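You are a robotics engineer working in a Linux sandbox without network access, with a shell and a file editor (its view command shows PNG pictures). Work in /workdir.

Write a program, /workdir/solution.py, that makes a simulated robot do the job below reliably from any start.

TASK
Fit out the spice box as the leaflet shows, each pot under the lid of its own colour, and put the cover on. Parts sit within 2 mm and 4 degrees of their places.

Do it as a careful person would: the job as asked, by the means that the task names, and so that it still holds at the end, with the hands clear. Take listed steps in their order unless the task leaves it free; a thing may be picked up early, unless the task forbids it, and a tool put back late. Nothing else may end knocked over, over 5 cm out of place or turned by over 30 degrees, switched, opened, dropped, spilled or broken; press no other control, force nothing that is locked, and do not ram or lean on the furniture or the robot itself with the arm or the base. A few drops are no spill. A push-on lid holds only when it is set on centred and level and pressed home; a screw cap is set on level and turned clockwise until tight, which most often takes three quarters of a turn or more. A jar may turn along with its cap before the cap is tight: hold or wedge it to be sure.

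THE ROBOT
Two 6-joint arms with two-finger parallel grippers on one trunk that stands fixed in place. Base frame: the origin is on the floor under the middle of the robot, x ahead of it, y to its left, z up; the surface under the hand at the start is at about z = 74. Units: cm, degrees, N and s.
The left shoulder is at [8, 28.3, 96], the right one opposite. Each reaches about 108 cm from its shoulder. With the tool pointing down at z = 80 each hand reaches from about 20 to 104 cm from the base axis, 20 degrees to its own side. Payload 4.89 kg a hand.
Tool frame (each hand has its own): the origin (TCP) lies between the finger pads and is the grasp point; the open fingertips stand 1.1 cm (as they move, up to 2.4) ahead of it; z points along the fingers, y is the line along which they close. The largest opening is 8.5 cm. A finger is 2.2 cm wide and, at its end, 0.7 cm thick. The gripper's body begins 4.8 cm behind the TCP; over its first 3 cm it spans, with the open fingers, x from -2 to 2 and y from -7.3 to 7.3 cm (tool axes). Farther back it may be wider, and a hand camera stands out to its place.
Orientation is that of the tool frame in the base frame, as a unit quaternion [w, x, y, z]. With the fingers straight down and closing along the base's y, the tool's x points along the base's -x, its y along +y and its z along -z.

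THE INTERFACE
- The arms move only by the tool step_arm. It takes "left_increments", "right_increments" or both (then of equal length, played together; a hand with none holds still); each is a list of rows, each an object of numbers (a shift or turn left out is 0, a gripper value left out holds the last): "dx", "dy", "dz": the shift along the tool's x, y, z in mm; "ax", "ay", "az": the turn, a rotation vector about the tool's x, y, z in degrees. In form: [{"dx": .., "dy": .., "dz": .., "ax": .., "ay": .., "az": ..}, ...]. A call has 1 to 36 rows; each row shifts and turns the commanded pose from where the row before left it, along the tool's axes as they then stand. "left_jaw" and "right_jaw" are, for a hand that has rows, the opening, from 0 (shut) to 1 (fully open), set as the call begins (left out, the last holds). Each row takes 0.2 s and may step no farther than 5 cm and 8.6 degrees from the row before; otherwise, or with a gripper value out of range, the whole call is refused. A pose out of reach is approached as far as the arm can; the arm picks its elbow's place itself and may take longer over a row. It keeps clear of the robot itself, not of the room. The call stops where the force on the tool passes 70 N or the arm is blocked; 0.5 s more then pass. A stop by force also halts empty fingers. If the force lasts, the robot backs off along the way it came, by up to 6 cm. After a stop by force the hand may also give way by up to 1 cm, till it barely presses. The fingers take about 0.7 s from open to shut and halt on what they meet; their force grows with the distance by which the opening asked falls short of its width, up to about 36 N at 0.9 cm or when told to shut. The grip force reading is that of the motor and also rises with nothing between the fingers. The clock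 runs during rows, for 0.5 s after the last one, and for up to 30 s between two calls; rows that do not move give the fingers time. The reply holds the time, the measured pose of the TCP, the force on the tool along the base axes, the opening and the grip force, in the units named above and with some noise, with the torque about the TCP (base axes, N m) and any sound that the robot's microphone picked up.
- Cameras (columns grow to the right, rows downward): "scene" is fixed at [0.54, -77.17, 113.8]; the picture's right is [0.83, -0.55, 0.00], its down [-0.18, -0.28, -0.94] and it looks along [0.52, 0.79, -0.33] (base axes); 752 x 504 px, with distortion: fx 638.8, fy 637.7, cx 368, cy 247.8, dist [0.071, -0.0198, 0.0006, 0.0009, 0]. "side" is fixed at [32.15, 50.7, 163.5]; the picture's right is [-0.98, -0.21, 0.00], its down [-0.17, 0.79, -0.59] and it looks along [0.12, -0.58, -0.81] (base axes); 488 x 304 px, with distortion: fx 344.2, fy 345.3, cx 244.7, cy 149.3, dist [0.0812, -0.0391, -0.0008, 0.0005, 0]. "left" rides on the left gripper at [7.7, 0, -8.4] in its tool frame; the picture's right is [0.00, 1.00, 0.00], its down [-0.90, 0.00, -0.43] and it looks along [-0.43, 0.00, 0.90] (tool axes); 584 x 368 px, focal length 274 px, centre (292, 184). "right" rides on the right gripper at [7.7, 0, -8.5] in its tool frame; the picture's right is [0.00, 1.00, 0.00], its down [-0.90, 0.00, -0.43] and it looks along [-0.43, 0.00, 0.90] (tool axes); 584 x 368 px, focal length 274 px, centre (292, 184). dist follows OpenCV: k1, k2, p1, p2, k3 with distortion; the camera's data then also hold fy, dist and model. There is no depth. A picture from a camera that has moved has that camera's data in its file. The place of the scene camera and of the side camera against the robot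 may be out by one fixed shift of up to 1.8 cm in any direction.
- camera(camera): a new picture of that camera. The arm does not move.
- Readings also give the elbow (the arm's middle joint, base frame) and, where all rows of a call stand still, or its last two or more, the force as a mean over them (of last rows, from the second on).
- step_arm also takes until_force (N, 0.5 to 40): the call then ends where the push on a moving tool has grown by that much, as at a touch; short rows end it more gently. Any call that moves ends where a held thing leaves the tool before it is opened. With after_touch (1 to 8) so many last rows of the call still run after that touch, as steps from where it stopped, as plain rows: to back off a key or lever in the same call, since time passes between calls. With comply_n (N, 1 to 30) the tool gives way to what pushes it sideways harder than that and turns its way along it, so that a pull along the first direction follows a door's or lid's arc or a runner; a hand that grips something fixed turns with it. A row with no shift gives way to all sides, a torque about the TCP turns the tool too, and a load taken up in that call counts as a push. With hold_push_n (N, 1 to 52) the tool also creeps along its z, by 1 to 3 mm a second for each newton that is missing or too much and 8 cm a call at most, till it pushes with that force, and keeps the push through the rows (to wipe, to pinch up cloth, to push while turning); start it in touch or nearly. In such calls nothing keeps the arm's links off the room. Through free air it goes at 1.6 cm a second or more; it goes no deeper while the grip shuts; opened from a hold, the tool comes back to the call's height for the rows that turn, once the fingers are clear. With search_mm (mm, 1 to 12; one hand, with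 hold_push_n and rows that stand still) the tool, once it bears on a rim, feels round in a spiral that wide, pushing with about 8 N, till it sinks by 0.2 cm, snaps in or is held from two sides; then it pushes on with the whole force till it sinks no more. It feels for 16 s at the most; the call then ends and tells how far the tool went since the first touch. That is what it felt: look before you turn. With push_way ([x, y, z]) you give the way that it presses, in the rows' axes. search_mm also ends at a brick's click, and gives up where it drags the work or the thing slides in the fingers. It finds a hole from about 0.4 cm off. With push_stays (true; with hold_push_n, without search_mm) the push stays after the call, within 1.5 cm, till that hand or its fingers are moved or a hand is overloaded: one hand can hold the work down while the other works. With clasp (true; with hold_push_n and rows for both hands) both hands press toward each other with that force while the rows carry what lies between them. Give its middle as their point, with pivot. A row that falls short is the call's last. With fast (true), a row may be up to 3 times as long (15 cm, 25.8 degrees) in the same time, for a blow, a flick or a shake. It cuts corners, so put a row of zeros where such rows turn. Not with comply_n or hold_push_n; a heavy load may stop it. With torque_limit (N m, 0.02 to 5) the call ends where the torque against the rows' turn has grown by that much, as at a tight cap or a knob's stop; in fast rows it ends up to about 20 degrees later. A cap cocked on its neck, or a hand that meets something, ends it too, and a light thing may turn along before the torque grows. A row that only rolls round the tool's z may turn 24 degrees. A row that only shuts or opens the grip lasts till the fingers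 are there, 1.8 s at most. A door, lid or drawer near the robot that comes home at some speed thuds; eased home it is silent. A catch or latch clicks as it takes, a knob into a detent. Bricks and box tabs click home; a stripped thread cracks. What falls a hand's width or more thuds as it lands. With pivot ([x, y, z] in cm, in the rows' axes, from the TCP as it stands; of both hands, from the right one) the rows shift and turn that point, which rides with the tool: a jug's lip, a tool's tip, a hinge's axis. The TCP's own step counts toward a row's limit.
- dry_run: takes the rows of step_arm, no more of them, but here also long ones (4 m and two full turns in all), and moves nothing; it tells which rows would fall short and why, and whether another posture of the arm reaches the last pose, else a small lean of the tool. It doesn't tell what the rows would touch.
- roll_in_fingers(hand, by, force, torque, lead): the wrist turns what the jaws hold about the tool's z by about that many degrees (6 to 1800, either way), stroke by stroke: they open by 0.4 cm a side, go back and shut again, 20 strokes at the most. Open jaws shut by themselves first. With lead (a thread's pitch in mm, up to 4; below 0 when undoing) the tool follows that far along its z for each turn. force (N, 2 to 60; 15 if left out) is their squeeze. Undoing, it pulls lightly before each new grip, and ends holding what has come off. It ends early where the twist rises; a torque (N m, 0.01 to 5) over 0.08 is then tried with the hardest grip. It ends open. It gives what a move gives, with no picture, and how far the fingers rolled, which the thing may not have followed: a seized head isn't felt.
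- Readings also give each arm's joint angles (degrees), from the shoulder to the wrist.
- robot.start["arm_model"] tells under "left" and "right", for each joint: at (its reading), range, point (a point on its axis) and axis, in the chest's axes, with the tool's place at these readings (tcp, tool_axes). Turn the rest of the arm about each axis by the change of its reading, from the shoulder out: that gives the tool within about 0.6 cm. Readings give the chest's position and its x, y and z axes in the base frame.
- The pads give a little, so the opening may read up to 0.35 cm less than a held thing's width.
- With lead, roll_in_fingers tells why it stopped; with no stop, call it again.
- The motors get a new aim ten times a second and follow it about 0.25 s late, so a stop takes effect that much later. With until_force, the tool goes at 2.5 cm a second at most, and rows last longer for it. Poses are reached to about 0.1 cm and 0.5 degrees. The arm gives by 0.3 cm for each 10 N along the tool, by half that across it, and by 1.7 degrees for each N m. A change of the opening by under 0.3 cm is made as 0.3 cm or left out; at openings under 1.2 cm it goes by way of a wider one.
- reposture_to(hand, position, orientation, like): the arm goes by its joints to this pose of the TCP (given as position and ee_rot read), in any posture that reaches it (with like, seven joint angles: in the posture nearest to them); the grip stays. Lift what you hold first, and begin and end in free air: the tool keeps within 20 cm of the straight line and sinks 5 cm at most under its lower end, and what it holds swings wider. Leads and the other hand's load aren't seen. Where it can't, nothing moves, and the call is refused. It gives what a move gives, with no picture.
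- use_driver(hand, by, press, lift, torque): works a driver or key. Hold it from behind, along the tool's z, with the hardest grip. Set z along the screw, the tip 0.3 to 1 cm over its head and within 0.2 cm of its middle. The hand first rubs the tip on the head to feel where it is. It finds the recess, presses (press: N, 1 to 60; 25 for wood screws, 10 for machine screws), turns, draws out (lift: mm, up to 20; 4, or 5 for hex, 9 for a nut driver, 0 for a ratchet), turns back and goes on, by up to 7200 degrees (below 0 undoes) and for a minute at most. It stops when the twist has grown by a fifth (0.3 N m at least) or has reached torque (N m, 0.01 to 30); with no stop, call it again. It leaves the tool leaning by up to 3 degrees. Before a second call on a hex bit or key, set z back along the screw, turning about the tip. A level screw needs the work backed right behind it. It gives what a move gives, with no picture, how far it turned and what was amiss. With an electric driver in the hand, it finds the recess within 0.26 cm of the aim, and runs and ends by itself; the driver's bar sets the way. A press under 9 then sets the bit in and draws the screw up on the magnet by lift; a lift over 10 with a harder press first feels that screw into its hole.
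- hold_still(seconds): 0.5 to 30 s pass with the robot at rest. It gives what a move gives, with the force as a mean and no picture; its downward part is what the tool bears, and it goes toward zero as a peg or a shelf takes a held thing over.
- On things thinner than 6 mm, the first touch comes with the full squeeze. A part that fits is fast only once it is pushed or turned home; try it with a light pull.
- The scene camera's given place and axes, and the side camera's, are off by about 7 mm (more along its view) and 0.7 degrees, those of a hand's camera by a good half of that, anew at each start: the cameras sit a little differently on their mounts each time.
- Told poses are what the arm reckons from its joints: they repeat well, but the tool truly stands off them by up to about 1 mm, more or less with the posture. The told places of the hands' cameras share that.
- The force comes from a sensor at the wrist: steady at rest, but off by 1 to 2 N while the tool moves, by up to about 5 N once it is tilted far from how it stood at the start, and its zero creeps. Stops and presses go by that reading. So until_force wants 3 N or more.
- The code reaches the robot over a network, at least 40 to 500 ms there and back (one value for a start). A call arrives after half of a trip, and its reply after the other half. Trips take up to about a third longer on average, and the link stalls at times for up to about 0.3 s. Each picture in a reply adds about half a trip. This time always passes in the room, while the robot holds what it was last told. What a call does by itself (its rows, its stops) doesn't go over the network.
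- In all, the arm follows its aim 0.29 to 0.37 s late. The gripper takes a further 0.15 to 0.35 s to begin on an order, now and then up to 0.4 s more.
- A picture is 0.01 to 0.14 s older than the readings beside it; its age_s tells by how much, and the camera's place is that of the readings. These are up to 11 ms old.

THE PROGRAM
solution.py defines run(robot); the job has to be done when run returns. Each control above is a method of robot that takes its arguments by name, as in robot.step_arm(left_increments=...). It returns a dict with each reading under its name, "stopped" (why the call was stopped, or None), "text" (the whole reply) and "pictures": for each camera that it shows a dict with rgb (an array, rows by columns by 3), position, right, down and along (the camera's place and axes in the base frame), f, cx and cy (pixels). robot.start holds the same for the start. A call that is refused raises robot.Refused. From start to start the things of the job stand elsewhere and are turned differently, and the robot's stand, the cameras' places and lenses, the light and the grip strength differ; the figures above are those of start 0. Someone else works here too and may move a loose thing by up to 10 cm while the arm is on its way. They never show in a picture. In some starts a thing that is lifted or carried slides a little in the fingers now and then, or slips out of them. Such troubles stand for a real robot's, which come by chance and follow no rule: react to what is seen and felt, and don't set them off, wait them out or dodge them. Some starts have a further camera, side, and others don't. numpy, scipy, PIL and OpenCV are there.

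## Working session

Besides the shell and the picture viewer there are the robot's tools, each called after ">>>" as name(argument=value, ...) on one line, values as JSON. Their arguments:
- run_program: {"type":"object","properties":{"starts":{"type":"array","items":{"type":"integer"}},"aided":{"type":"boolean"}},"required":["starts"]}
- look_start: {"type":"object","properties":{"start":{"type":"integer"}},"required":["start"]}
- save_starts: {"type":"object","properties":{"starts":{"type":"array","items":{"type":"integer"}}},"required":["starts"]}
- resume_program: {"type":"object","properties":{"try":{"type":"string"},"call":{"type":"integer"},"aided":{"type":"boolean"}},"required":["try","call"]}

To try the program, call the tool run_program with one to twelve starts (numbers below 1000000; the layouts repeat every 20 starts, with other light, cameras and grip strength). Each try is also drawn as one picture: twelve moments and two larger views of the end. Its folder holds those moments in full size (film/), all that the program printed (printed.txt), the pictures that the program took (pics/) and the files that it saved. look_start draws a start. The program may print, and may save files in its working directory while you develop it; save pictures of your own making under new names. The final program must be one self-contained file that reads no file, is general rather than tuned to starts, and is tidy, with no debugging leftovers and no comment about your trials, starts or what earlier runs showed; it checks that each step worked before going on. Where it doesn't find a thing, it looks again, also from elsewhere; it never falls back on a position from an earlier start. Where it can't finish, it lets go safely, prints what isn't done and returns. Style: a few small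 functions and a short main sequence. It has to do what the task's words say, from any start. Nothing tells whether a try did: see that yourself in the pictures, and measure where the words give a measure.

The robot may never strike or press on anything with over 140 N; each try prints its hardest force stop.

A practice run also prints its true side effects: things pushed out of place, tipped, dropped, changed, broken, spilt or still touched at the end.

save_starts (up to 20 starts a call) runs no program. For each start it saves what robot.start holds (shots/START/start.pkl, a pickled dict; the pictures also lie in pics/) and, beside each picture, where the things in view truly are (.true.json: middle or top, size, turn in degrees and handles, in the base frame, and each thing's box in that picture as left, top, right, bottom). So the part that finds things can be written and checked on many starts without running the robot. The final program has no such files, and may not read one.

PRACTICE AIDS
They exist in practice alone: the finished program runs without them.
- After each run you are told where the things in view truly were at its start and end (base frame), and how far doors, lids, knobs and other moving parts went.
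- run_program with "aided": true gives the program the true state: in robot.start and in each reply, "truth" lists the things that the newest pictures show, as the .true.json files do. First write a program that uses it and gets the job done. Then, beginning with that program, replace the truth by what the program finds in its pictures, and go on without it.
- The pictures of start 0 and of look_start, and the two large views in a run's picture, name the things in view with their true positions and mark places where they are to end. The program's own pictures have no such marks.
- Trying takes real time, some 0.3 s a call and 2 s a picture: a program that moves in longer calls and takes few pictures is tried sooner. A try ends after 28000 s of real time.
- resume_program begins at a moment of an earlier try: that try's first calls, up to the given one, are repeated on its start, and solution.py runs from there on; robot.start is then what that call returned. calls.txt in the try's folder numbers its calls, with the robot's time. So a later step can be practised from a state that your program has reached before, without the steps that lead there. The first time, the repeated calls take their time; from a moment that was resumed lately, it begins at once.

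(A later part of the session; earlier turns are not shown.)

View /workdir/runs/008_start28/film.png

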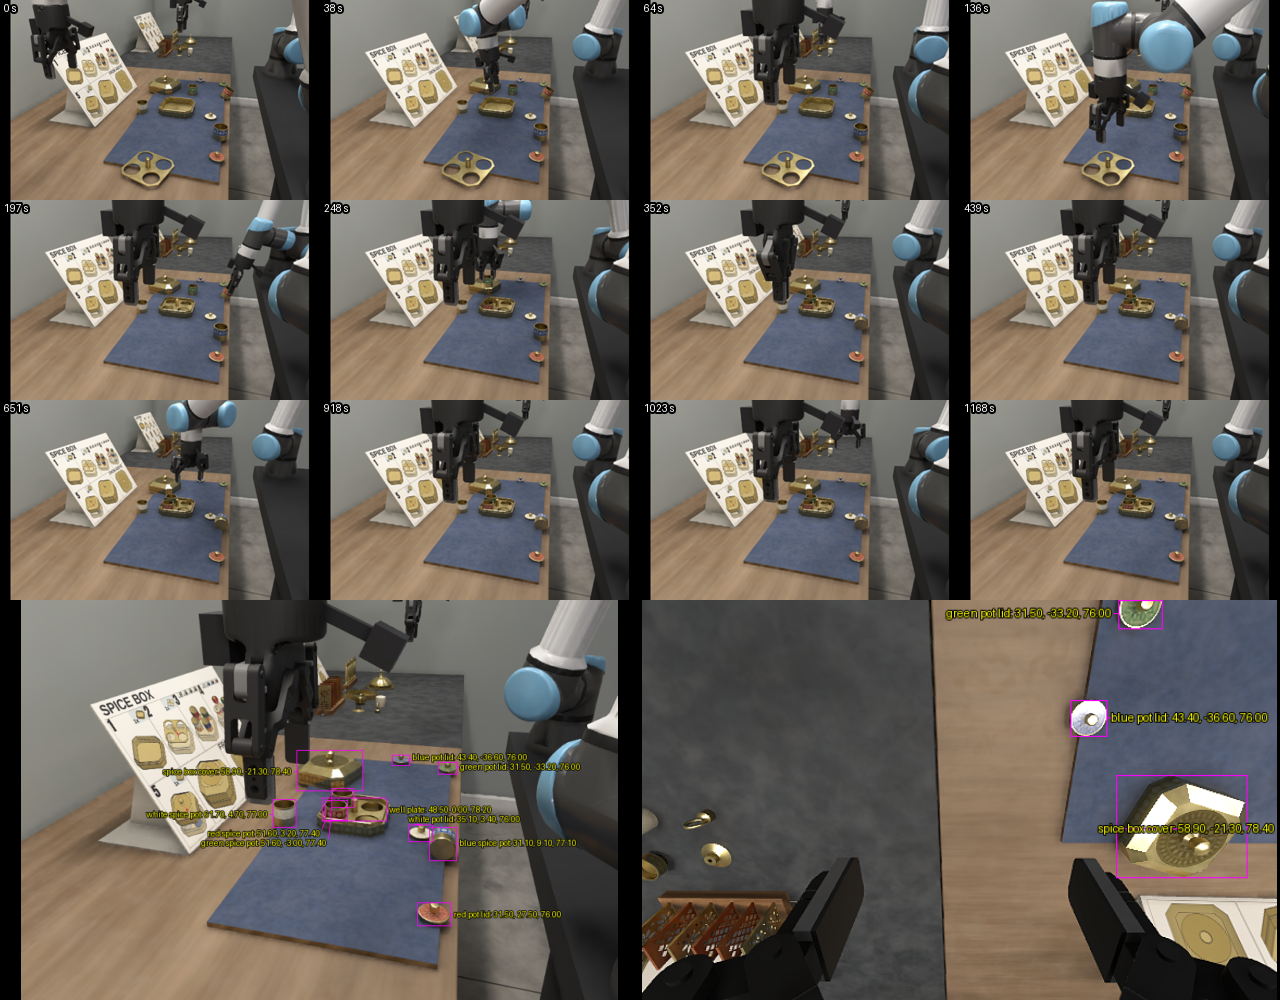

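```bash
cd /workdir/runs; cut -c1-120 008_start27/notes.txt | grep -v ' found' | awk '$1>190 && $1<215 || $1>335 && $1<352 || $1>690 && $1<830' | grep -v centred | head -60; echo; cut -c1-120 008_start33/notes.txt | awk '$1>440 && $1<850' | grep -v -E 'centred|base \['| head -70
```

```text
 192.5 p034  grip 4.40 20.80 [-0.1, 0.8, 0.8]
 199.1 p035  hold [0.02 -0.09 0.13 0.06 0.43 -0.72] 0.63 4.40
 199.1 p035  base [-0.09 0.04 -0.00 -0.00 0.00 0.08] 1.00
 203.6 p035 SHORT right [81.41 3.31 82.48 -67.86 165.55 0.85] [-0.2 -0.5 -0.3  0.3 -0.5  0.5] None
 204.6 p035 MISHAP the right hand was held up: out of reach
 337.2 p055  inspect [92.00 26.70 74.85 0.01 0.24 0.00] 0.85 moved [-0.01 0.08 -0.09 -0.34 0.22 -0.00]
 337.2 p055  grasp 0.00 [0.00 -0.00 4.99 -0.00 0.00 -0.00]
 339.5 p056  pre [0.00 0.01 0.00 -0.00 -0.08 0.00] 0.84
 345.3 p056  grip 4.37 20.60 [-0.7, 0.8, 0.5]
 347.5 p056 SHORT left [84.01 -5.85 87.82 -69.22 -166.10 -0.52] [ 0.6  0.7  0.1 -0.1 -0.1 -1.2] None
 350.8 p056 MISHAP the left hand was held up: out of reach
 696.0 p105   down (0, 0) [-0.03 -0.01 -0.00 -0.08 -0.10 0.16] stopped in row 12 (left hand): the force on the tool chan
 699.8 p105 STEP lid red
 705.0 p107  inspect [81.50 2.96 78.80 0.64 1.01 -0.60] 0.62 moved [-0.06 -0.05 -0.06 0.60 1.07 0.00]
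 705.0 p107  sits [-0.04 -0.06] -0.11 -0.01
 705.0 p107 STEP lid green
 715.4 p109  inspect [62.84 -35.34 74.84 -0.25 -1.73 -0.03] 0.91 moved [-0.04 -0.05 0.17 -1.35 3.70 0.00]
 715.4 p109  grasp 0.00 [0.00 0.00 3.65 0.00 0.00 0.03]
 718.6 p110  pre [-0.01 -0.00 -0.01 -0.01 0.08 0.00] 0.81
 724.5 p110  grip 1.41 21.10 [1.6, 1.3, 0.7]
 730.2 p111  hold [0.09 -0.16 -0.22 2.37 10.56 6.26] 0.94 1.41
 730.2 p111  base [-0.02 0.04 -0.00 -0.00 -0.00 0.17] 0.92
 742.0 p111   down (0, 0) [0.01 -0.05 0.51 -0.28 0.10 -0.02] stopped in row 5 (right hand): the force on the tool change
 743.8 p112  hold [-0.01 0.01 -0.07 0.01 1.00 -0.40] 0.87 1.41
 743.8 p112  base [0.01 0.05 -0.00 -0.00 0.00 0.04] 0.75
 750.0 p112   down (0, 0) [0.02 -0.05 0.60 0.10 0.10 0.00] stopped in row 7 (right hand): the force on the tool changed 
 751.8 p113  hold [-0.00 -0.01 0.01 -0.01 -0.08 0.09] 0.88 1.41
 751.8 p113  base [0.01 -0.03 0.00 0.00 -0.00 -0.11] 0.75
 759.0 p113   down (0.1, 0) [0.00 -0.00 0.59 0.14 0.02 0.11] stopped in row 8 (right hand): the force on the tool change
 760.8 p114  hold [-0.00 0.00 -0.01 -0.00 -0.23 -0.10] 0.88 1.41
 760.8 p114  base [-0.19 0.02 -0.00 0.00 0.00 -0.02] 0.69
 770.9 p114   down (0, 0.1) [0.05 -0.03 0.56 -0.15 -0.24 -0.37] stopped in row 7 (right hand): the force on the tool cha
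 772.7 p115  hold [0.00 -0.02 0.02 0.00 -0.33 -0.02] 0.82 1.41
 772.7 p115  base [-0.03 -0.03 -0.00 0.00 0.00 0.31] 0.75
 779.1 p115   down (-0.1, 0) [0.01 0.03 0.38 -0.18 0.11 0.35] stopped in row 9 (right hand): the force on the tool chang
 780.9 p116  hold [-0.00 -0.01 -0.03 0.01 0.10 -0.25] 0.65 1.41
 780.9 p116  base [0.03 0.00 0.00 -0.00 -0.00 -0.08] 0.75
 787.6 p116   down (0, -0.1) [-0.01 0.01 0.37 0.15 0.24 -0.10] stopped in row 10 (right hand): the force on the tool cha
 789.4 p117  hold [0.00 0.02 0.00 0.01 0.46 0.06] 0.81 1.41
 789.4 p117  base [-0.07 -0.01 -0.00 0.00 0.00 0.15] 0.69
 797.9 p117   down (0.13, 0.13) [0.01 -0.06 0.39 0.15 0.01 0.10] stopped in row 9 (right hand): the force on the tool ch
 799.7 p118  hold [0.00 -0.00 0.02 -0.00 -0.03 0.12] 0.83 1.41
 799.7 p118  base [0.02 0.02 0.00 -0.00 -0.00 -0.05] 0.62
 808.2 p118   down (-0.13, -0.13) [0.00 -0.00 0.37 -0.00 -0.26 -0.11] stopped in row 9 (right hand): the force on the to
 810.0 p119  hold [0.00 0.01 0.00 0.01 -0.22 -0.04] 0.81 1.37
 810.0 p119  base [0.02 0.00 0.00 -0.00 -0.00 -0.25] 0.69
 817.1 p119   down (0.13, -0.13) [0.08 -0.03 0.58 -0.03 -0.14 0.14] stopped in row 7 (right hand): the force on the tool
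 818.9 p120  hold [-0.00 -0.01 -0.03 0.01 0.02 -0.20] 0.71 1.37
 818.9 p120  base [0.20 -0.01 0.00 -0.00 -0.00 0.06] 0.75
 825.2 p120   down (-0.13, 0.13) [-0.02 -0.02 0.46 -0.18 -0.14 -0.05] stopped in row 8 (right hand): the force on the to
 825.2 p120 MISHAP the lid does not go in

 449.7 p065  inspect [65.86 -37.01 74.81 24.12 -0.02 0.33] 0.73 moved [-0.05 0.06 -0.05 2.52 1.48 0.00]
 449.7 p065  grasp 0.05 [0.00 0.00 3.65 -0.00 0.00 -0.36]
 453.6 p066  pre [0.02 0.03 0.00 0.05 -0.01 -0.00] 0.77
 459.8 p066  grip 1.41 33.40 [0.5, -1.8, 0.2]
 466.3 p067  hold [-0.00 -0.02 -0.01 0.01 -0.52 0.14] 0.65 1.41
 475.2 p067   down (0, 0) [-0.01 -0.01 -0.13 -0.44 -0.00 0.26] stopped in row 13 (right hand): the force on the tool cha
 479.3 p067 STEP lid green
 484.8 p069  inspect [81.64 -2.87 79.05 2.51 -8.74 0.22] 0.62 moved [0.06 0.08 0.04 2.35 -8.56 0.01]
 484.8 p069  sits [-0.07  0.04] -0.31 0.37
 484.8 p069  grasp 0.21 [0.00 -0.00 3.65 0.00 0.00 -0.41]
 488.1 p070  pre [0.08 0.00 0.00 -0.03 0.05 0.00] 0.54
 494.4 p070  grip 1.41 33.70 [0.3, -0.7, 1.0]
 498.0 p071  hold [0.14 0.06 -0.34 -1.49 5.35 -7.73] 0.89 1.41
 506.2 p071   down (0, 0) [-0.02 0.01 0.36 0.28 0.12 0.16] stopped in row 9 (right hand): the force on the tool changed 
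 508.1 p072  hold [0.10 0.01 -0.16 0.88 8.00 4.13] 0.79 1.41
 514.2 p072   down (0, 0) [0.02 -0.00 0.93 -0.10 0.03 -0.40] stopped in row 5 (right hand): the force on the tool change
 515.9 p073  hold [-0.00 0.03 -0.02 0.01 0.14 0.12] 0.63 1.41
 522.1 p073   down (0.1, 0) [0.00 0.01 1.00 0.02 -0.30 0.05] stopped in row 5 (right hand): the force on the tool change
 523.8 p074  hold [0.00 0.03 0.02 0.00 0.17 0.07] 0.63 1.41
 530.0 p074   down (0, 0.1) [-0.05 0.00 0.95 -0.30 0.01 0.02] stopped in row 5 (right hand): the force on the tool chang
 531.7 p075  hold [0.00 0.00 0.03 -0.02 0.13 0.06] 0.63 1.41
 537.9 p075   down (-0.1, 0) [0.01 0.06 0.87 0.33 0.10 0.08] stopped in row 6 (right hand): the force on the tool change
 539.9 p076  hold [-0.24 -0.03 0.27 0.03 -2.11 1.03] 0.67 1.41
 549.9 p076   down (0, -0.1) [-0.05 0.05 0.51 -0.14 0.19 -0.06] stopped in row 7 (right hand): the force on the tool cha
 551.8 p077  hold [0.00 -0.00 0.02 0.01 -0.31 -0.25] 0.78 1.41
 558.1 p077   down (0.13, 0.13) [0.02 -0.04 0.60 -0.12 -0.24 0.05] stopped in row 6 (right hand): the force on the tool 
 560.0 p078  hold [0.23 -0.01 -0.41 0.43 -7.10 -0.57] 0.78 1.41
 564.5 p078   down (-0.13, -0.13) [0.04 -0.07 1.19 -0.24 -0.09 0.07] stopped in row 6 (right hand): the force on the too
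 566.3 p079  hold [-0.00 0.01 -0.03 0.00 -0.29 0.05] 0.72 1.41
 570.6 p079   down (0.13, -0.13) [0.01 0.00 1.25 0.11 -0.06 0.17] stopped in row 6 (right hand): the force on the tool c
 572.3 p080  hold [0.00 -0.02 -0.02 0.00 -0.45 -0.04] 0.72 1.41
 581.0 p080   down (-0.13, 0.13) [-0.03 0.04 0.65 0.10 -0.40 -0.12] stopped in row 7 (right hand): the force on the tool
 581.0 p080 MISHAP the lid does not go in
 651.6 p092  found lid [67.00 -1.21 74.92 2.26 -0.51 -0.00] 0.92 [-0.02  0.18]
 651.6 p092  found lid [85.99 -12.89 74.96 1.40 -2.61 0.00] 0.90 [-0.13 -0.33]
 651.6 p092  found cover [82.76 -30.58 74.95 0.09 -0.08 14.80] 0.90 None
 651.6 p092  found lid [66.91 38.91 74.01 -6.32 1.46 -0.00] 0.87 [ 0.05 -0.11]
 651.6 p092 STEP lid green
 678.7 p094  inspect [86.03 -12.98 74.98 -1.04 -2.33 -0.05] 0.90 moved [0.04 -0.08 0.02 -2.44 0.28 0.00]
 678.7 p094  grasp 0.00 [0.00 -0.00 3.65 0.00 -0.00 0.07]
 681.9 p095  pre [0.01 0.01 -0.00 0.04 0.18 0.00] 0.96
 688.1 p095  grip 1.41 33.70 [0.7, -0.6, 0.2]
 692.4 p096  hold [-0.05 0.10 0.07 -1.37 9.00 -6.92] 0.95 1.41
 700.8 p096   down (0, 0) [-0.03 0.01 0.11 0.18 -0.18 -0.17] stopped in row 11 (right hand): the force on the tool chang
 704.7 p096 STEP lid green
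 710.5 p098  inspect [81.67 -2.95 79.00 -1.93 -1.61 7.20] 0.52 moved [0.04 -0.04 -0.01 -2.15 -1.29 0.00]
 710.5 p098  sits [ 0.02 -0.  ] -0.11 0.09
 710.5 p098 STEP lid blue
 717.2 p100  inspect [67.03 -1.22 75.02 -0.85 -1.89 -0.04] 0.88 moved [0.03 -0.00 0.10 -3.11 -1.38 0.00]
 717.2 p100  grasp 0.00 [0.00 0.00 3.65 0.00 0.00 0.05]
 719.7 p101  pre [-0.01 -0.00 -0.01 -0.02 0.08 0.00] 0.87
 725.9 p101  grip 1.41 33.80 [0.3, -0.3, 0.7]
 730.6 p102  hold [-0.01 0.05 -0.03 -0.01 -0.14 0.14] 0.70 1.41
 741.6 p102   down (0, 0) [0.02 0.01 0.08 -0.21 0.30 0.21] stopped in row 13 (right hand): the force on the tool changed
 745.7 p102 STEP lid blue
 751.5 p104  inspect [75.55 -2.97 79.17 -3.51 -7.01 -0.29] 0.45 moved [0.14 -0.05 0.19 -3.64 -6.84 0.00]
 751.5 p104 MISHAP the lid is not where it was
 810.0 p116  found lid [66.95 38.97 73.96 -6.80 -0.05 0.00] 0.92 [ 0.05 -0.11]
 810.0 p116  found cover [82.75 -30.59 74.92 0.05 0.11 14.69] 0.88 None
 810.0 p116  found lid [99.94 5.27 75.24 -2.69 -2.10 -0.00] 0.37 [ 0.04 -0.06]
 810.0 p116 STEP lid blue
 810.0 p116 SHORT left [93.44 6.03 87.76 54.13 171.67 0.00] [ 3.6 -0.1 -1.2 -0.3 -0.3  7.9] None
 831.0 p117 SHORT left [93.44 4.51 87.76 54.13 -171.67 -0.00] [ 0.5  4.3 -1.   0.1 -0.9 69.9] None
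 832.6 p118  inspect [99.86 5.25 75.19 -0.85 9.51 -0.25] 0.37 moved [-0.08 -0.02 -0.05 1.83 11.61 -0.01]
 832.6 p118 MISHAP the lid is not where it was
 832.6 p118 SHORT left [45.00 52.00 105.00 0.00 180.00 0.00] [-45.4 -44.2  15.1   0.   -0.9  34.9] None
```

```bash
cd /workdir/runs; grep -h -E " hold " 008_start22/notes.txt | cut -c1-100; grep -h -E " down " 008_start22/notes.txt | cut -c1-80;  grep -h -E " sits " 008_start*/notes.txt | cut -c13-80 | tr '\n' ';'; grep -n "29[0-9]\.\|28[0-9]\." 008_start28/calls.txt
```

```text
 160.7 p029  hold [-0.02 -0.09 -0.02 0.05 -1.82 -0.21] 0.58 1.39
 209.2 p035  hold [0.00 -0.09 0.01 0.12 -0.38 -0.25] 0.63 4.35
 253.9 p041  hold [-0.01 0.10 0.12 -0.02 -0.30 0.14] 0.82 4.40
 303.4 p047  hold [0.01 -0.06 0.03 -0.00 -4.17 -0.19] 0.66 4.35
 312.5 p048  hold [-0.13 -0.04 0.05 0.28 3.96 6.58] 0.66 4.35
 360.7 p054  hold [0.00 0.19 0.06 -0.13 -0.33 -0.43] 0.50 4.35
 411.1 p060  hold [-0.01 0.13 -0.09 -0.02 -0.16 0.15] 0.90 1.36
 457.5 p066  hold [0.00 -0.00 0.02 0.00 0.01 -0.14] 0.82 1.36
 503.4 p072  hold [-0.01 0.03 -0.07 -0.00 0.84 0.08] 0.79 1.39
 536.9 p076  hold [-0.00 0.01 -0.03 0.01 0.32 0.03] 0.83 1.39
 546.0 p077  hold [0.00 0.00 -0.01 0.01 0.10 -0.04] 0.68 1.39
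 589.6 p083  hold [-0.14 0.00 0.15 -0.05 -0.42 -1.74] 1.00 1.39
 636.1 p089  hold [-0.01 -0.08 -0.00 0.05 -0.08 0.16] 0.97 2.16
 170.9 p029   down (0, 0) [-0.08 -0.04 0.13 -0.21 -0.06 -0.07] stopped in row 17
 221.5 p035   down (0, 0) [0.00 -0.02 -0.02 -0.19 0.12 -0.43] stopped in row 22 
 266.4 p041   down (0, 0) [0.01 -0.01 -0.04 -0.04 0.38 0.37] stopped in row 22 (
 310.4 p047   down (0, 0) [0.05 0.04 1.41 0.27 0.08 -0.05] stopped in row 6 (lef
 322.8 p048   down (0, 0) [-0.06 -0.02 0.02 0.05 0.10 0.04] stopped in row 22 (l
 374.3 p054   down (0, 0) [0.03 0.01 -0.02 0.25 0.15 0.25] stopped in row 22 (ri
 421.1 p060   down (0, 0) [-0.00 0.03 0.07 0.14 0.05 0.38] stopped in row 12 (le
 469.8 p066   down (0, 0) [0.02 0.04 0.04 -0.22 0.12 -0.00] stopped in row 12 (r
 513.5 p072   down (0, 0) [-0.06 -0.02 -0.10 0.19 -0.12 0.02] stopped in row 12 
 544.1 p076   down (0, 0) [-0.01 0.06 0.40 -0.33 0.08 -0.20] stopped in row 8 (r
 553.6 p077   down (0, 0) [-0.01 0.05 0.15 0.32 -0.19 0.22] stopped in row 11 (r
 600.1 p083   down (0, 0) [0.05 0.01 -0.15 0.06 0.25 -0.01] 
 646.5 p089   down (0, 0) [0.01 -0.03 -0.03 -0.05 0.22 -0.13] stopped in row 12 
 sits [-0.03 -0.05] -0.02 0.09; sits [-0.01 -0.03] -0.04 0.09; sits [-0.02  0.08] -0.02 0.03; sits [-0.06 -0.03] 0.04 0.05; sits [0.05 0.04] -0.02 0.13; sits [-0.01  0.03] -0.16 -0.00; sits [0.05 0.03] -0.01 0.06; sits [-0.05  0.04] -0.27 0.46; sits [0.02 0.01] -0.27 0.33; sits [-0.11 -0.03] -0.28 0.13; sits [0.03 0.02] -0.08 -0.02; sits [-0.02 -0.04] -0.05 0.10; sits [0.02 0.03] 0.01 0.04; sits [-0.07 -0.05] -0.09 -0.03; sits [-0.01  0.03] -0.00 0.06; sits [ 0.07 -0.03] -0.03 0.05; sits [-0.04 -0.06] -0.11 -0.01; sits [ 0.06 -0.01] -0.16 -0.13; sits [-0.05  0.09] -0.30 0.36; sits [-0.13 -0.05] -0.11 0.84; sits [-0.05 -0.07] -0.28 0.09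; sits [0.03 0.02] -0.11 -0.07; sits [ 0.06 -0.03] -0.00 0.09; sits [0.03 0.06] -0.09 0.00; sits [-0.    0.04] -0.06 0.05; sits [ 0.03 -0.02] -0.00 0.08; sits [-0.04 -0.01] -0.01 0.04; sits [-0.03  0.02] -0.03 0.02; sits [0.03 0.07] -0.01 0.02; sits [0.   0.11] -0.12 -0.03; sits [ 0.01 -0.01] -0.11 -0.06; sits [-0.07  0.04] -0.31 0.37; sits [ 0.02 -0.  ] -0.11 0.09; sits [ 0.02 -0.12] -0.50 0.24; sits [0.03 0.04] -0.31 0.05; sits [-0.02  0.04] -0.08 -0.07;146:146 280.8 s step_arm
147:147 281.0 s camera
148:148 284.0 s step_arm
149:149 284.2 s camera
150:150 284.8 s dry_run
151:151 287.5 s step_arm
152:152 287.7 s camera
153:153 290.9 s step_arm
154:154 293.6 s step_arm
155:155 295.9 s step_arm
156:156 298.4 s step_arm
```

```bash
cd /workdir/dev; ls; wc -l main.py dbg.py; sed -n 1,330p main.py
```

```text
CAL.pkl
COL.pkl
FOUND.pkl
P.pkl
P2.pkl
build.sh
core.py
dbg.py
exp2.py
exp3.py
explore1.py
geo.py
head.py
lib.py
m1.py
m2.py
m3.py
main.py
mont.py
off.py
srch.py
t1.py
t10.py
t2.py
t3.py
t4.py
t5.py
t6.py
t7.py
t8.py
t9.py
  610 main.py
   30 dbg.py
  640 total
"""Fits out the spice box: well plate, four pots, their lids, the cover.

Parts are found by fitting their outlines to the pictures of the hand cameras. Poses are 4 x 4 transforms in the
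base frame, in cm and degrees; a part's origin is the middle of its foot.
"""
import functools
from dataclasses import dataclass

import cv2
import numpy as np
from numpy.linalg import inv, norm
from scipy.optimize import linear_sum_assignment
from scipy.spatial.transform import Rotation

DOWN = np.diag([-1.0, 1.0, -1.0, 1.0])  # tool orientation with the fingers straight down
LENS, GAZE = np.array([7.7, 0.0, -8.45]), np.array([-0.43, 0.0, 0.903])  # hand camera, in the tool frame
BOARD_TOP = 74.9
CARRY_HEIGHT = BOARD_TOP + 8  # of a carried part's foot
TRAVEL_HEIGHT = BOARD_TOP + 12  # of an empty hand
WELLS = {"red": (3.1, 3.1), "green": (3.1, -3.1), "blue": (-3.1, -3.1), "white": (-3.1, 3.1)}
TINTS = {"red": (0.46, -0.21), "green": (-0.18, -0.32), "blue": (-0.05, 0.21), "white": (0.04, -0.09)}  # log r/g, log b/g
STEPS = [("plate", None)] + [(kind, colour) for kind in ("pot", "lid") for colour in WELLS] + [("cover", None)]


class Mishap(Exception):
    """A step did not go as it should."""


# ---------------------------------------------------------------- geometry and part models

def frame(x=0.0, y=0.0, z=0.0, ax=0.0, ay=0.0, az=0.0):
    """Rigid transform from a shift and a rotation vector."""
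    T = np.eye(4)
    T[:3, :3] = cv2.Rodrigues(np.radians([ax, ay, az]))[0]
    T[:3, 3] = x, y, z
    return T


def unframe(T):
    return np.r_[T[:3, 3], Rotation.from_matrix(T[:3, :3]).as_rotvec(degrees=True)]


def transform(T, points):
    return points @ np.swapaxes(T[..., :3, :3], -1, -2) + T[..., None, :3, 3]


def heading(T):
    return np.degrees(np.arctan2(-T[0, 1], T[1, 1]))


def apart(A, B):
    return norm(A[:2, 3] - B[:2, 3])


def raised(T, height):
    return frame(z=max(0.0, height - T[2, 3])) @ T


def edge_points(points, outward, sign, shown):
    """Rows of: point, outward direction, sign (1 brighter inside, -1 outside, 0 either), slopes of sight that show it."""
    return np.c_[points, outward, np.tile([sign, *shown], (len(points), 1))].astype(np.float32)


def ring(radius, z, sign=0, shown=(-9, 9), at=(0, 0), n=40):
    angle = np.arange(n) * 2 * np.pi / n
    outward = np.c_[np.cos(angle), np.sin(angle), np.zeros(n)]
    return edge_points(outward * radius + [*at, z], outward, sign, shown)


def octagon(half, z, sign=0, shown=(-9, 9)):
    """Square with cut corners."""
    corner = half + 1.2
    side = corner * 2 ** 0.5 - half
    points, outward = [], []
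    for k in range(8):
        reach, length, n = (corner, (half - side) / 2 ** 0.5, 4) if k % 2 else (half, side, 12)
        R = frame(az=45 * k)[:3, :3]
        points += [R @ (reach, 0.9 * s * length, z) for s in np.linspace(-1, 1, 2 * n + 1)[1::2]]
        outward += [R[:, 0]] * n
    return edge_points(points, outward, sign, shown)


@dataclass
class Kind:
    edges: np.ndarray
    bodies: tuple  # radius and height of the cylinders that it fills
    grip: float = 0  # width where it is held
    tip: float = 0  # height of the fingertips there
    seat: float = 0  # height over the base's foot when fitted
    depth: float = 0  # way from the mouth of its place down to the seat
    paint: np.ndarray = None  # coloured points; only the round parts have them


SHOULDER = octagon(6.63, 2.38, 1, (-0.55, 9))
EMPTY_BASE = np.vstack([SHOULDER, octagon(5.61, 0.45, 1, (-9, -0.15)), octagon(6.0, 1.7, 1, (-9, -0.3))])
KINDS = {
    "base": Kind(SHOULDER, ((7.5, 3.0),)),
    "plate": Kind(np.vstack([octagon(5.94, 0.3, 1)] + [ring(2.24, 0.3, -1, at=well, n=32) for well in WELLS.values()]),
                  ((6.8, 0.3), (0.8, 3.3)), 1.4, 1.3, 1.7, 1.3),
    "pot": Kind(np.vstack([ring(2.22, 4.2, 1), ring(1.98, 4.2, -1), ring(2.2, 2.0, 0, (0.25, 9)), ring(2.17, 0.03, 0, (0.25, 9))]),
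                ((2.2, 4.2),), 4.3, 2.8, 0.45, 1.55, np.vstack([ring(2.2, z, 0, (0.3, 9)) for z in (2.3, 2.65, 3.0, 3.35)])),
    "lid": Kind(np.vstack([ring(2.2, 0.87, 1), ring(0.68, 2.08, 0, (-9, 0.1), n=20)]),
                ((2.2, 1.0), (0.7, 2.2)), 1.4, 1.25, 4.03, 0.6, np.vstack([ring(r, 1.0, 0, (0.6 - r / 1.2, 9)) for r in (1.1, 1.4, 1.7)])),
    "cover": Kind(np.vstack([octagon(6.61, 3.2, 0, (-1, 9)), octagon(4.82, 4.6), ring(4.6, 4.6, -1, n=56)]),
                  ((7.5, 4.6), (1.1, 7.0)), 2.2, 5.0, 2.33, 0.6),
}


@dataclass(eq=False)
class Part:
    name: str
    pose: np.ndarray
    tint: np.ndarray = None

    @property
    def kind(self):
        return KINDS[self.name]


def tip_reach(width):
    """How far the fingertips stand ahead of the TCP at this opening."""
    return 2.4 - 5.715 + np.sqrt(5.715 ** 2 - (width / 2 - 0.62) ** 2)


def finger_corners(width, side):
    return np.array([(x, side * (width / 2 + y), tip_reach(width) + z) for x in (-1.3, 1.3)
                     for y, z in ((-0.3, 0.3), (1.0, 0.3), (-0.3, -5), (3.0, -5))])


# ---------------------------------------------------------------- seeing

class View:
    """A hand camera's picture, with its pose and a mask of what the fingers leave free."""

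    def __init__(self, picture, mount, tool, width):
        self.image = cv2.GaussianBlur(picture["rgb"].astype(np.float32), (0, 0), 0.6)
        self.focal, self.centre = float(picture["f"]), np.float32([picture["cx"], picture["cy"]]) - 0.5
        self.told = frame(*picture["position"])
        self.told[:3, :3] = Rotation.from_matrix(np.c_[picture["right"], picture["down"], picture["along"]]).as_matrix()
        self.pose = self.told @ mount
        self.free = np.pad(np.ones(np.subtract(self.image.shape[:2], 4), np.uint8), 2)
        for side in (-1, 1):
            self.hide(transform(tool, finger_corners(width, side)))

    def hide(self, points):
        cv2.fillConvexPoly(self.free, cv2.convexHull(self.project(points).astype(np.int32)), 0)

    def pixels(self, local):
        return local[..., :2] / np.maximum(local[..., 2:], 0.1) * self.focal + self.centre

    def project(self, points, pose=None):
        return self.pixels(transform(inv(self.pose if pose is None else pose), points))

    def grain(self):
        """Direction of the edge near each pixel, as a doubled angle whose length tells how clear it is."""
        gx, gy = (cv2.Sobel(self.image, -1, *order, scale=1 / 8) for order in ((1, 0), (0, 1)))
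        tensor = np.dstack([(gx * gx - gy * gy).mean(2), (2 * gx * gy).mean(2), (gx * gx + gy * gy).mean(2)])
        tensor = cv2.GaussianBlur(tensor, (0, 0), 1.5)
        return tensor[..., :2] / (tensor[..., 2:] + 9)


def sample(image, pixels):
    values = cv2.remap(image, pixels.astype(np.float32).reshape(-1, *pixels.shape[-2:]), None, cv2.INTER_LINEAR)
    return values.reshape(pixels.shape[:-1] + image.shape[2:])


def outline(view, edges, T):
    """Pixels, outward normals and visibility of edge points, for one pose or a stack of poses."""
    local, points, outward = (inv(view.pose) @ T).astype(np.float32), edges[:, :3], edges[:, 3:6]
    sight = inv(local)[..., None, :3, 3] - points
    slope = (sight * outward).sum(-1) / np.maximum(sight[..., 2], 1e-3)
    pixels = view.pixels(transform(local, points))
    along = view.pixels(transform(local, points + np.cross(np.float32([0, 0, 0.02]), outward))) - pixels
    normal = along[..., ::-1] * np.float32([-1, 1]) / (np.hypot(along[..., :1], along[..., 1:]) + 1e-9)
    return pixels, normal, (slope > edges[:, 7]) & (slope < edges[:, 8]) & (sample(view.free, pixels) > 0)


def match(view, edges, T, reach):
    """For each edge point, the clearest edge of the picture within reach pixels along its normal."""
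    pixels, normal, seen = outline(view, edges, T)
    steps = np.arange(-reach - 1.0, reach + 1.01, 0.25)
    profile = sample(view.image, pixels[:, None] + steps[:, None] * normal[:, None])
    change, steps, sign = profile[:, 4:] - profile[:, :-4], steps[2:-2], edges[:, 6:7]
    strength = np.where(sign == 0, np.sqrt((change ** 2).mean(2)), -sign * change.mean(2))
    best = (strength * np.exp(-0.5 * (steps / reach) ** 2)).argmax(1)
    peak = strength[np.arange(len(best)), best]
    weight = np.clip(strength - 0.6 * peak[:, None], 0, None) * (abs(steps - steps[best, None]) < 1.3)
    offset = (weight * steps).sum(1) / (weight.sum(1) + 1e-9)
    return pixels + offset[:, None] * normal, normal, seen & (peak > 4) & (abs(offset) < reach), seen, offset


def refine(views, edges, T, slack, reaches=(5, 3, 2, 1.5), about=None):
    """Fit a pose to the views. Gives it with its support: the share of the visible edge points that lie on an edge.

    slack tells how far it may shift and turn along the axes of `about`; six more slacks also fit the camera's mount.
    """
    slack, cameras, about = np.array(slack, float), [view.pose for view in views], T if about is None else about
    x, rest = np.zeros(len(slack)), inv(about) @ T

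    def pose(x):
        return about @ frame(*x[:6]) @ rest

    def errors(x):
        points, mount = transform(pose(x), edges[:, :3]), frame(*x[6:])
        return np.concatenate([((view.project(points, camera @ mount) - edge) * normal).sum(1)[found]
                               for view, camera, (edge, normal, found, _, _) in zip(views, cameras, matches)])

    for reach in reaches:
        matches = [match(view, edges, pose(x), reach) for view in views]
        e, step = errors(x), np.zeros(len(x))
        J = np.array([errors(x + d) - e for d in np.eye(len(x)) * 1e-3]).T * 1e3
        for _ in range(8):
            w = 1 / (1 + ((e + J @ step) / max(0.4, reach / 5)) ** 2)
            step = -np.linalg.solve((J.T * w) @ J + np.diag(slack ** -2), (J.T * w) @ e + x / slack ** 2)
        x += step
        for view, camera in zip(views, cameras):
            view.pose = camera @ frame(*x[6:])
    _, _, found, seen, offset = map(np.concatenate, zip(*(match(view, edges, pose(x), 2.5) for view in views)))
    return pose(x), (found & (abs(offset) < 1)).sum() / max(seen.sum(), 0.25 * len(edges))


def likeness(views, edges, poses):
    """A quick score for each of many poses: how well the edges in the pictures run along the outline."""
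    total, count = np.zeros((2, len(poses)))
    for view in views:
        within = np.flatnonzero((abs(view.project(poses[:, :3, 3]) / view.centre - 1) < 1.2).all(1))
        for start in range(0, len(within), 2000):
            some = within[start:start + 2000]
            pixels, normal, seen = outline(view, edges, poses[some])
            (c, s), (x, y) = np.moveaxis(sample(view.grain, pixels), -1, 0), np.moveaxis(normal, -1, 0)
            total[some] += ((c * (x * x - y * y) + s * 2 * x * y) * seen).sum(1)
            count[some] += seen.sum(1)
    return total / (count + 0.5 * len(edges))


def locate(views, edges, T, spread, about=None, slack=None):
    """Refine T; but where one of the likeliest poses within spread of it fits clearly better, take that."""
    about, slack = T if about is None else about, spread if slack is None else slack
    shifts = np.random.default_rng(0).normal(size=(3000, 6)) * spread
    near = about @ np.array([frame(*shift) for shift in shifts]) @ inv(about) @ T
    likeliest = near[np.argsort(-likeness(views, edges[::2], near))[:4]]
    plain = refine(views, edges, T, slack, about=about)
    other = max((refine(views, edges, start, spread, about=about) for start in likeliest), key=lambda fit: fit[1])
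    return other if 0.8 * other[1] > plain[1] else plain


def search(views, name, centre, reach, most):
    """Fits of one kind of part on the board, within reach (x, y) of centre, the best first."""
    edges, is_round = KINDS[name].edges, KINDS[name].paint is not None
    step, tilt = (0.4, 16) if is_round else (0.6, 0.3 if name == "base" else 3)
    spots = np.stack(np.meshgrid(*(np.arange(c - r, c + r, step) for c, r in zip(centre, reach))), -1).reshape(-1, 2)
    turns = [frame(z=BOARD_TOP - 0.2, az=angle) for angle in ([0] if is_round else range(-40, 50, 10))]
    poses = np.tile(turns, (len(spots), 1, 1))
    poses[:, :2, 3] = np.repeat(spots, len(turns), 0)
    scores, fits = likeness(views, edges[::max(2, len(edges) // 50)], poses), []
    for _ in range(most):
        T = poses[scores.argmax()]
        scores[norm(poses[:, :2, 3] - T[:2, 3], axis=1) < 1.6] = -1
        fits.append(locate(views, edges, T, (0.4, 0.4, 0.5, tilt, tilt, 3), about=T @ frame(z=edges[0, 2])))
    return sorted([(T, support * (T[2, 2] > 0.78 and -1.4 < T[2, 3] - BOARD_TOP < 1.4)) for T, support in fits], key=lambda fit: -fit[1])


def tint(views, part):
    """Colour of a pot's band or a lid's top, from the darker spots, which have no glare."""
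    spots = [sample(view.image, pixels)[seen] for view in views for pixels, _, seen in [outline(view, part.kind.paint, part.pose)]]
    spots = np.vstack(spots)
    if len(spots) < 10:
        return np.zeros(2)
    r, g, b = np.median(spots[spots.sum(1) <= np.quantile(spots.sum(1), 0.35)], 0) + 4
    return np.log([r / g, b / g])


# ---------------------------------------------------------------- moving

class Arm:
    def __init__(self, robot, side):
        self.robot, self.side, self.sign, self.reply = robot, side, 1 if side == "left" else -1, robot.start
        self.aim = self.pose  # the commanded pose
        self.mount = np.eye(4)  # the camera's true pose against its told one
        self.base = None  # the box's base as this hand measures it
        self.part = self.hold = None  # what it carries, and that part's pose in the tool frame

    @property
    def width(self):
        return self.reply[f"{self.side}_width"]

    @property
    def pose(self):
        T = frame(*self.reply[f"{self.side}_position"])
        T[:3, :3] = Rotation.from_quat(np.roll(self.reply[f"{self.side}_ee_rot"], -1)).as_matrix()
        return T

    def rows(self, goals, stride, swing=8):
        rows, at = [], self.aim
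        for goal in goals:
            shift, turn = goal[:3, 3] - at[:3, 3], unframe(inv(at) @ goal)[3:]
            n = int(np.ceil(max(norm(shift) / stride, norm(turn) / swing) - 1e-6))
            for i in range(n):
                local = (at @ frame(0, 0, 0, *turn * i / n))[:3, :3].T @ shift
                rows.append(dict(zip(("dx", "dy", "dz", "ax", "ay", "az"), map(float, np.r_[local * 10, turn] / n))))
            at = goal
        return rows

    def reaches(self, *goals):
        reply = self.robot.dry_run(**{f"{self.side}_increments": self.rows(goals, 10, 20)})
        return f"{self.side} hand would fall short" not in reply

    def move(self, *goals, stride=4.0, still=1, opening=None, **options):
        """Go through the goals along straight lines; tells whether the last one was reached."""
        rows, goal = self.rows(goals, stride) + [{}] * still, goals[-1] if goals else self.aim
        if opening is not None:
            options[f"{self.side}_jaw"] = float(np.clip(opening / 8.5, 0, 1))
        for start in range(0, len(rows), 36):
            self.reply = self.robot.step_arm(**{f"{self.side}_increments": rows[start:start + 36]}, **options)
            if self.reply["stopped"]:
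                break
        miss = unframe(inv(goal) @ self.pose)
        there = not self.reply["stopped"] and norm(miss[:3]) < 0.6 and norm(miss[3:]) < 2
        self.aim = goal if there else self.pose
        if not there and 'until_force' not in options: note('SHORT', self.side, fmt(goal), miss.round(1), self.reply['stopped'])  #D
        return there

    def go(self, *goals, **options):
        if not self.move(*goals, **options):
            raise Mishap(f"the {self.side} hand was held up: {self.reply['stopped'] or 'out of reach'}")

    def over(self, goal):
        """Way to a goal that passes above all parts."""
        return raised(self.aim, TRAVEL_HEIGHT), raised(goal, TRAVEL_HEIGHT), goal
```

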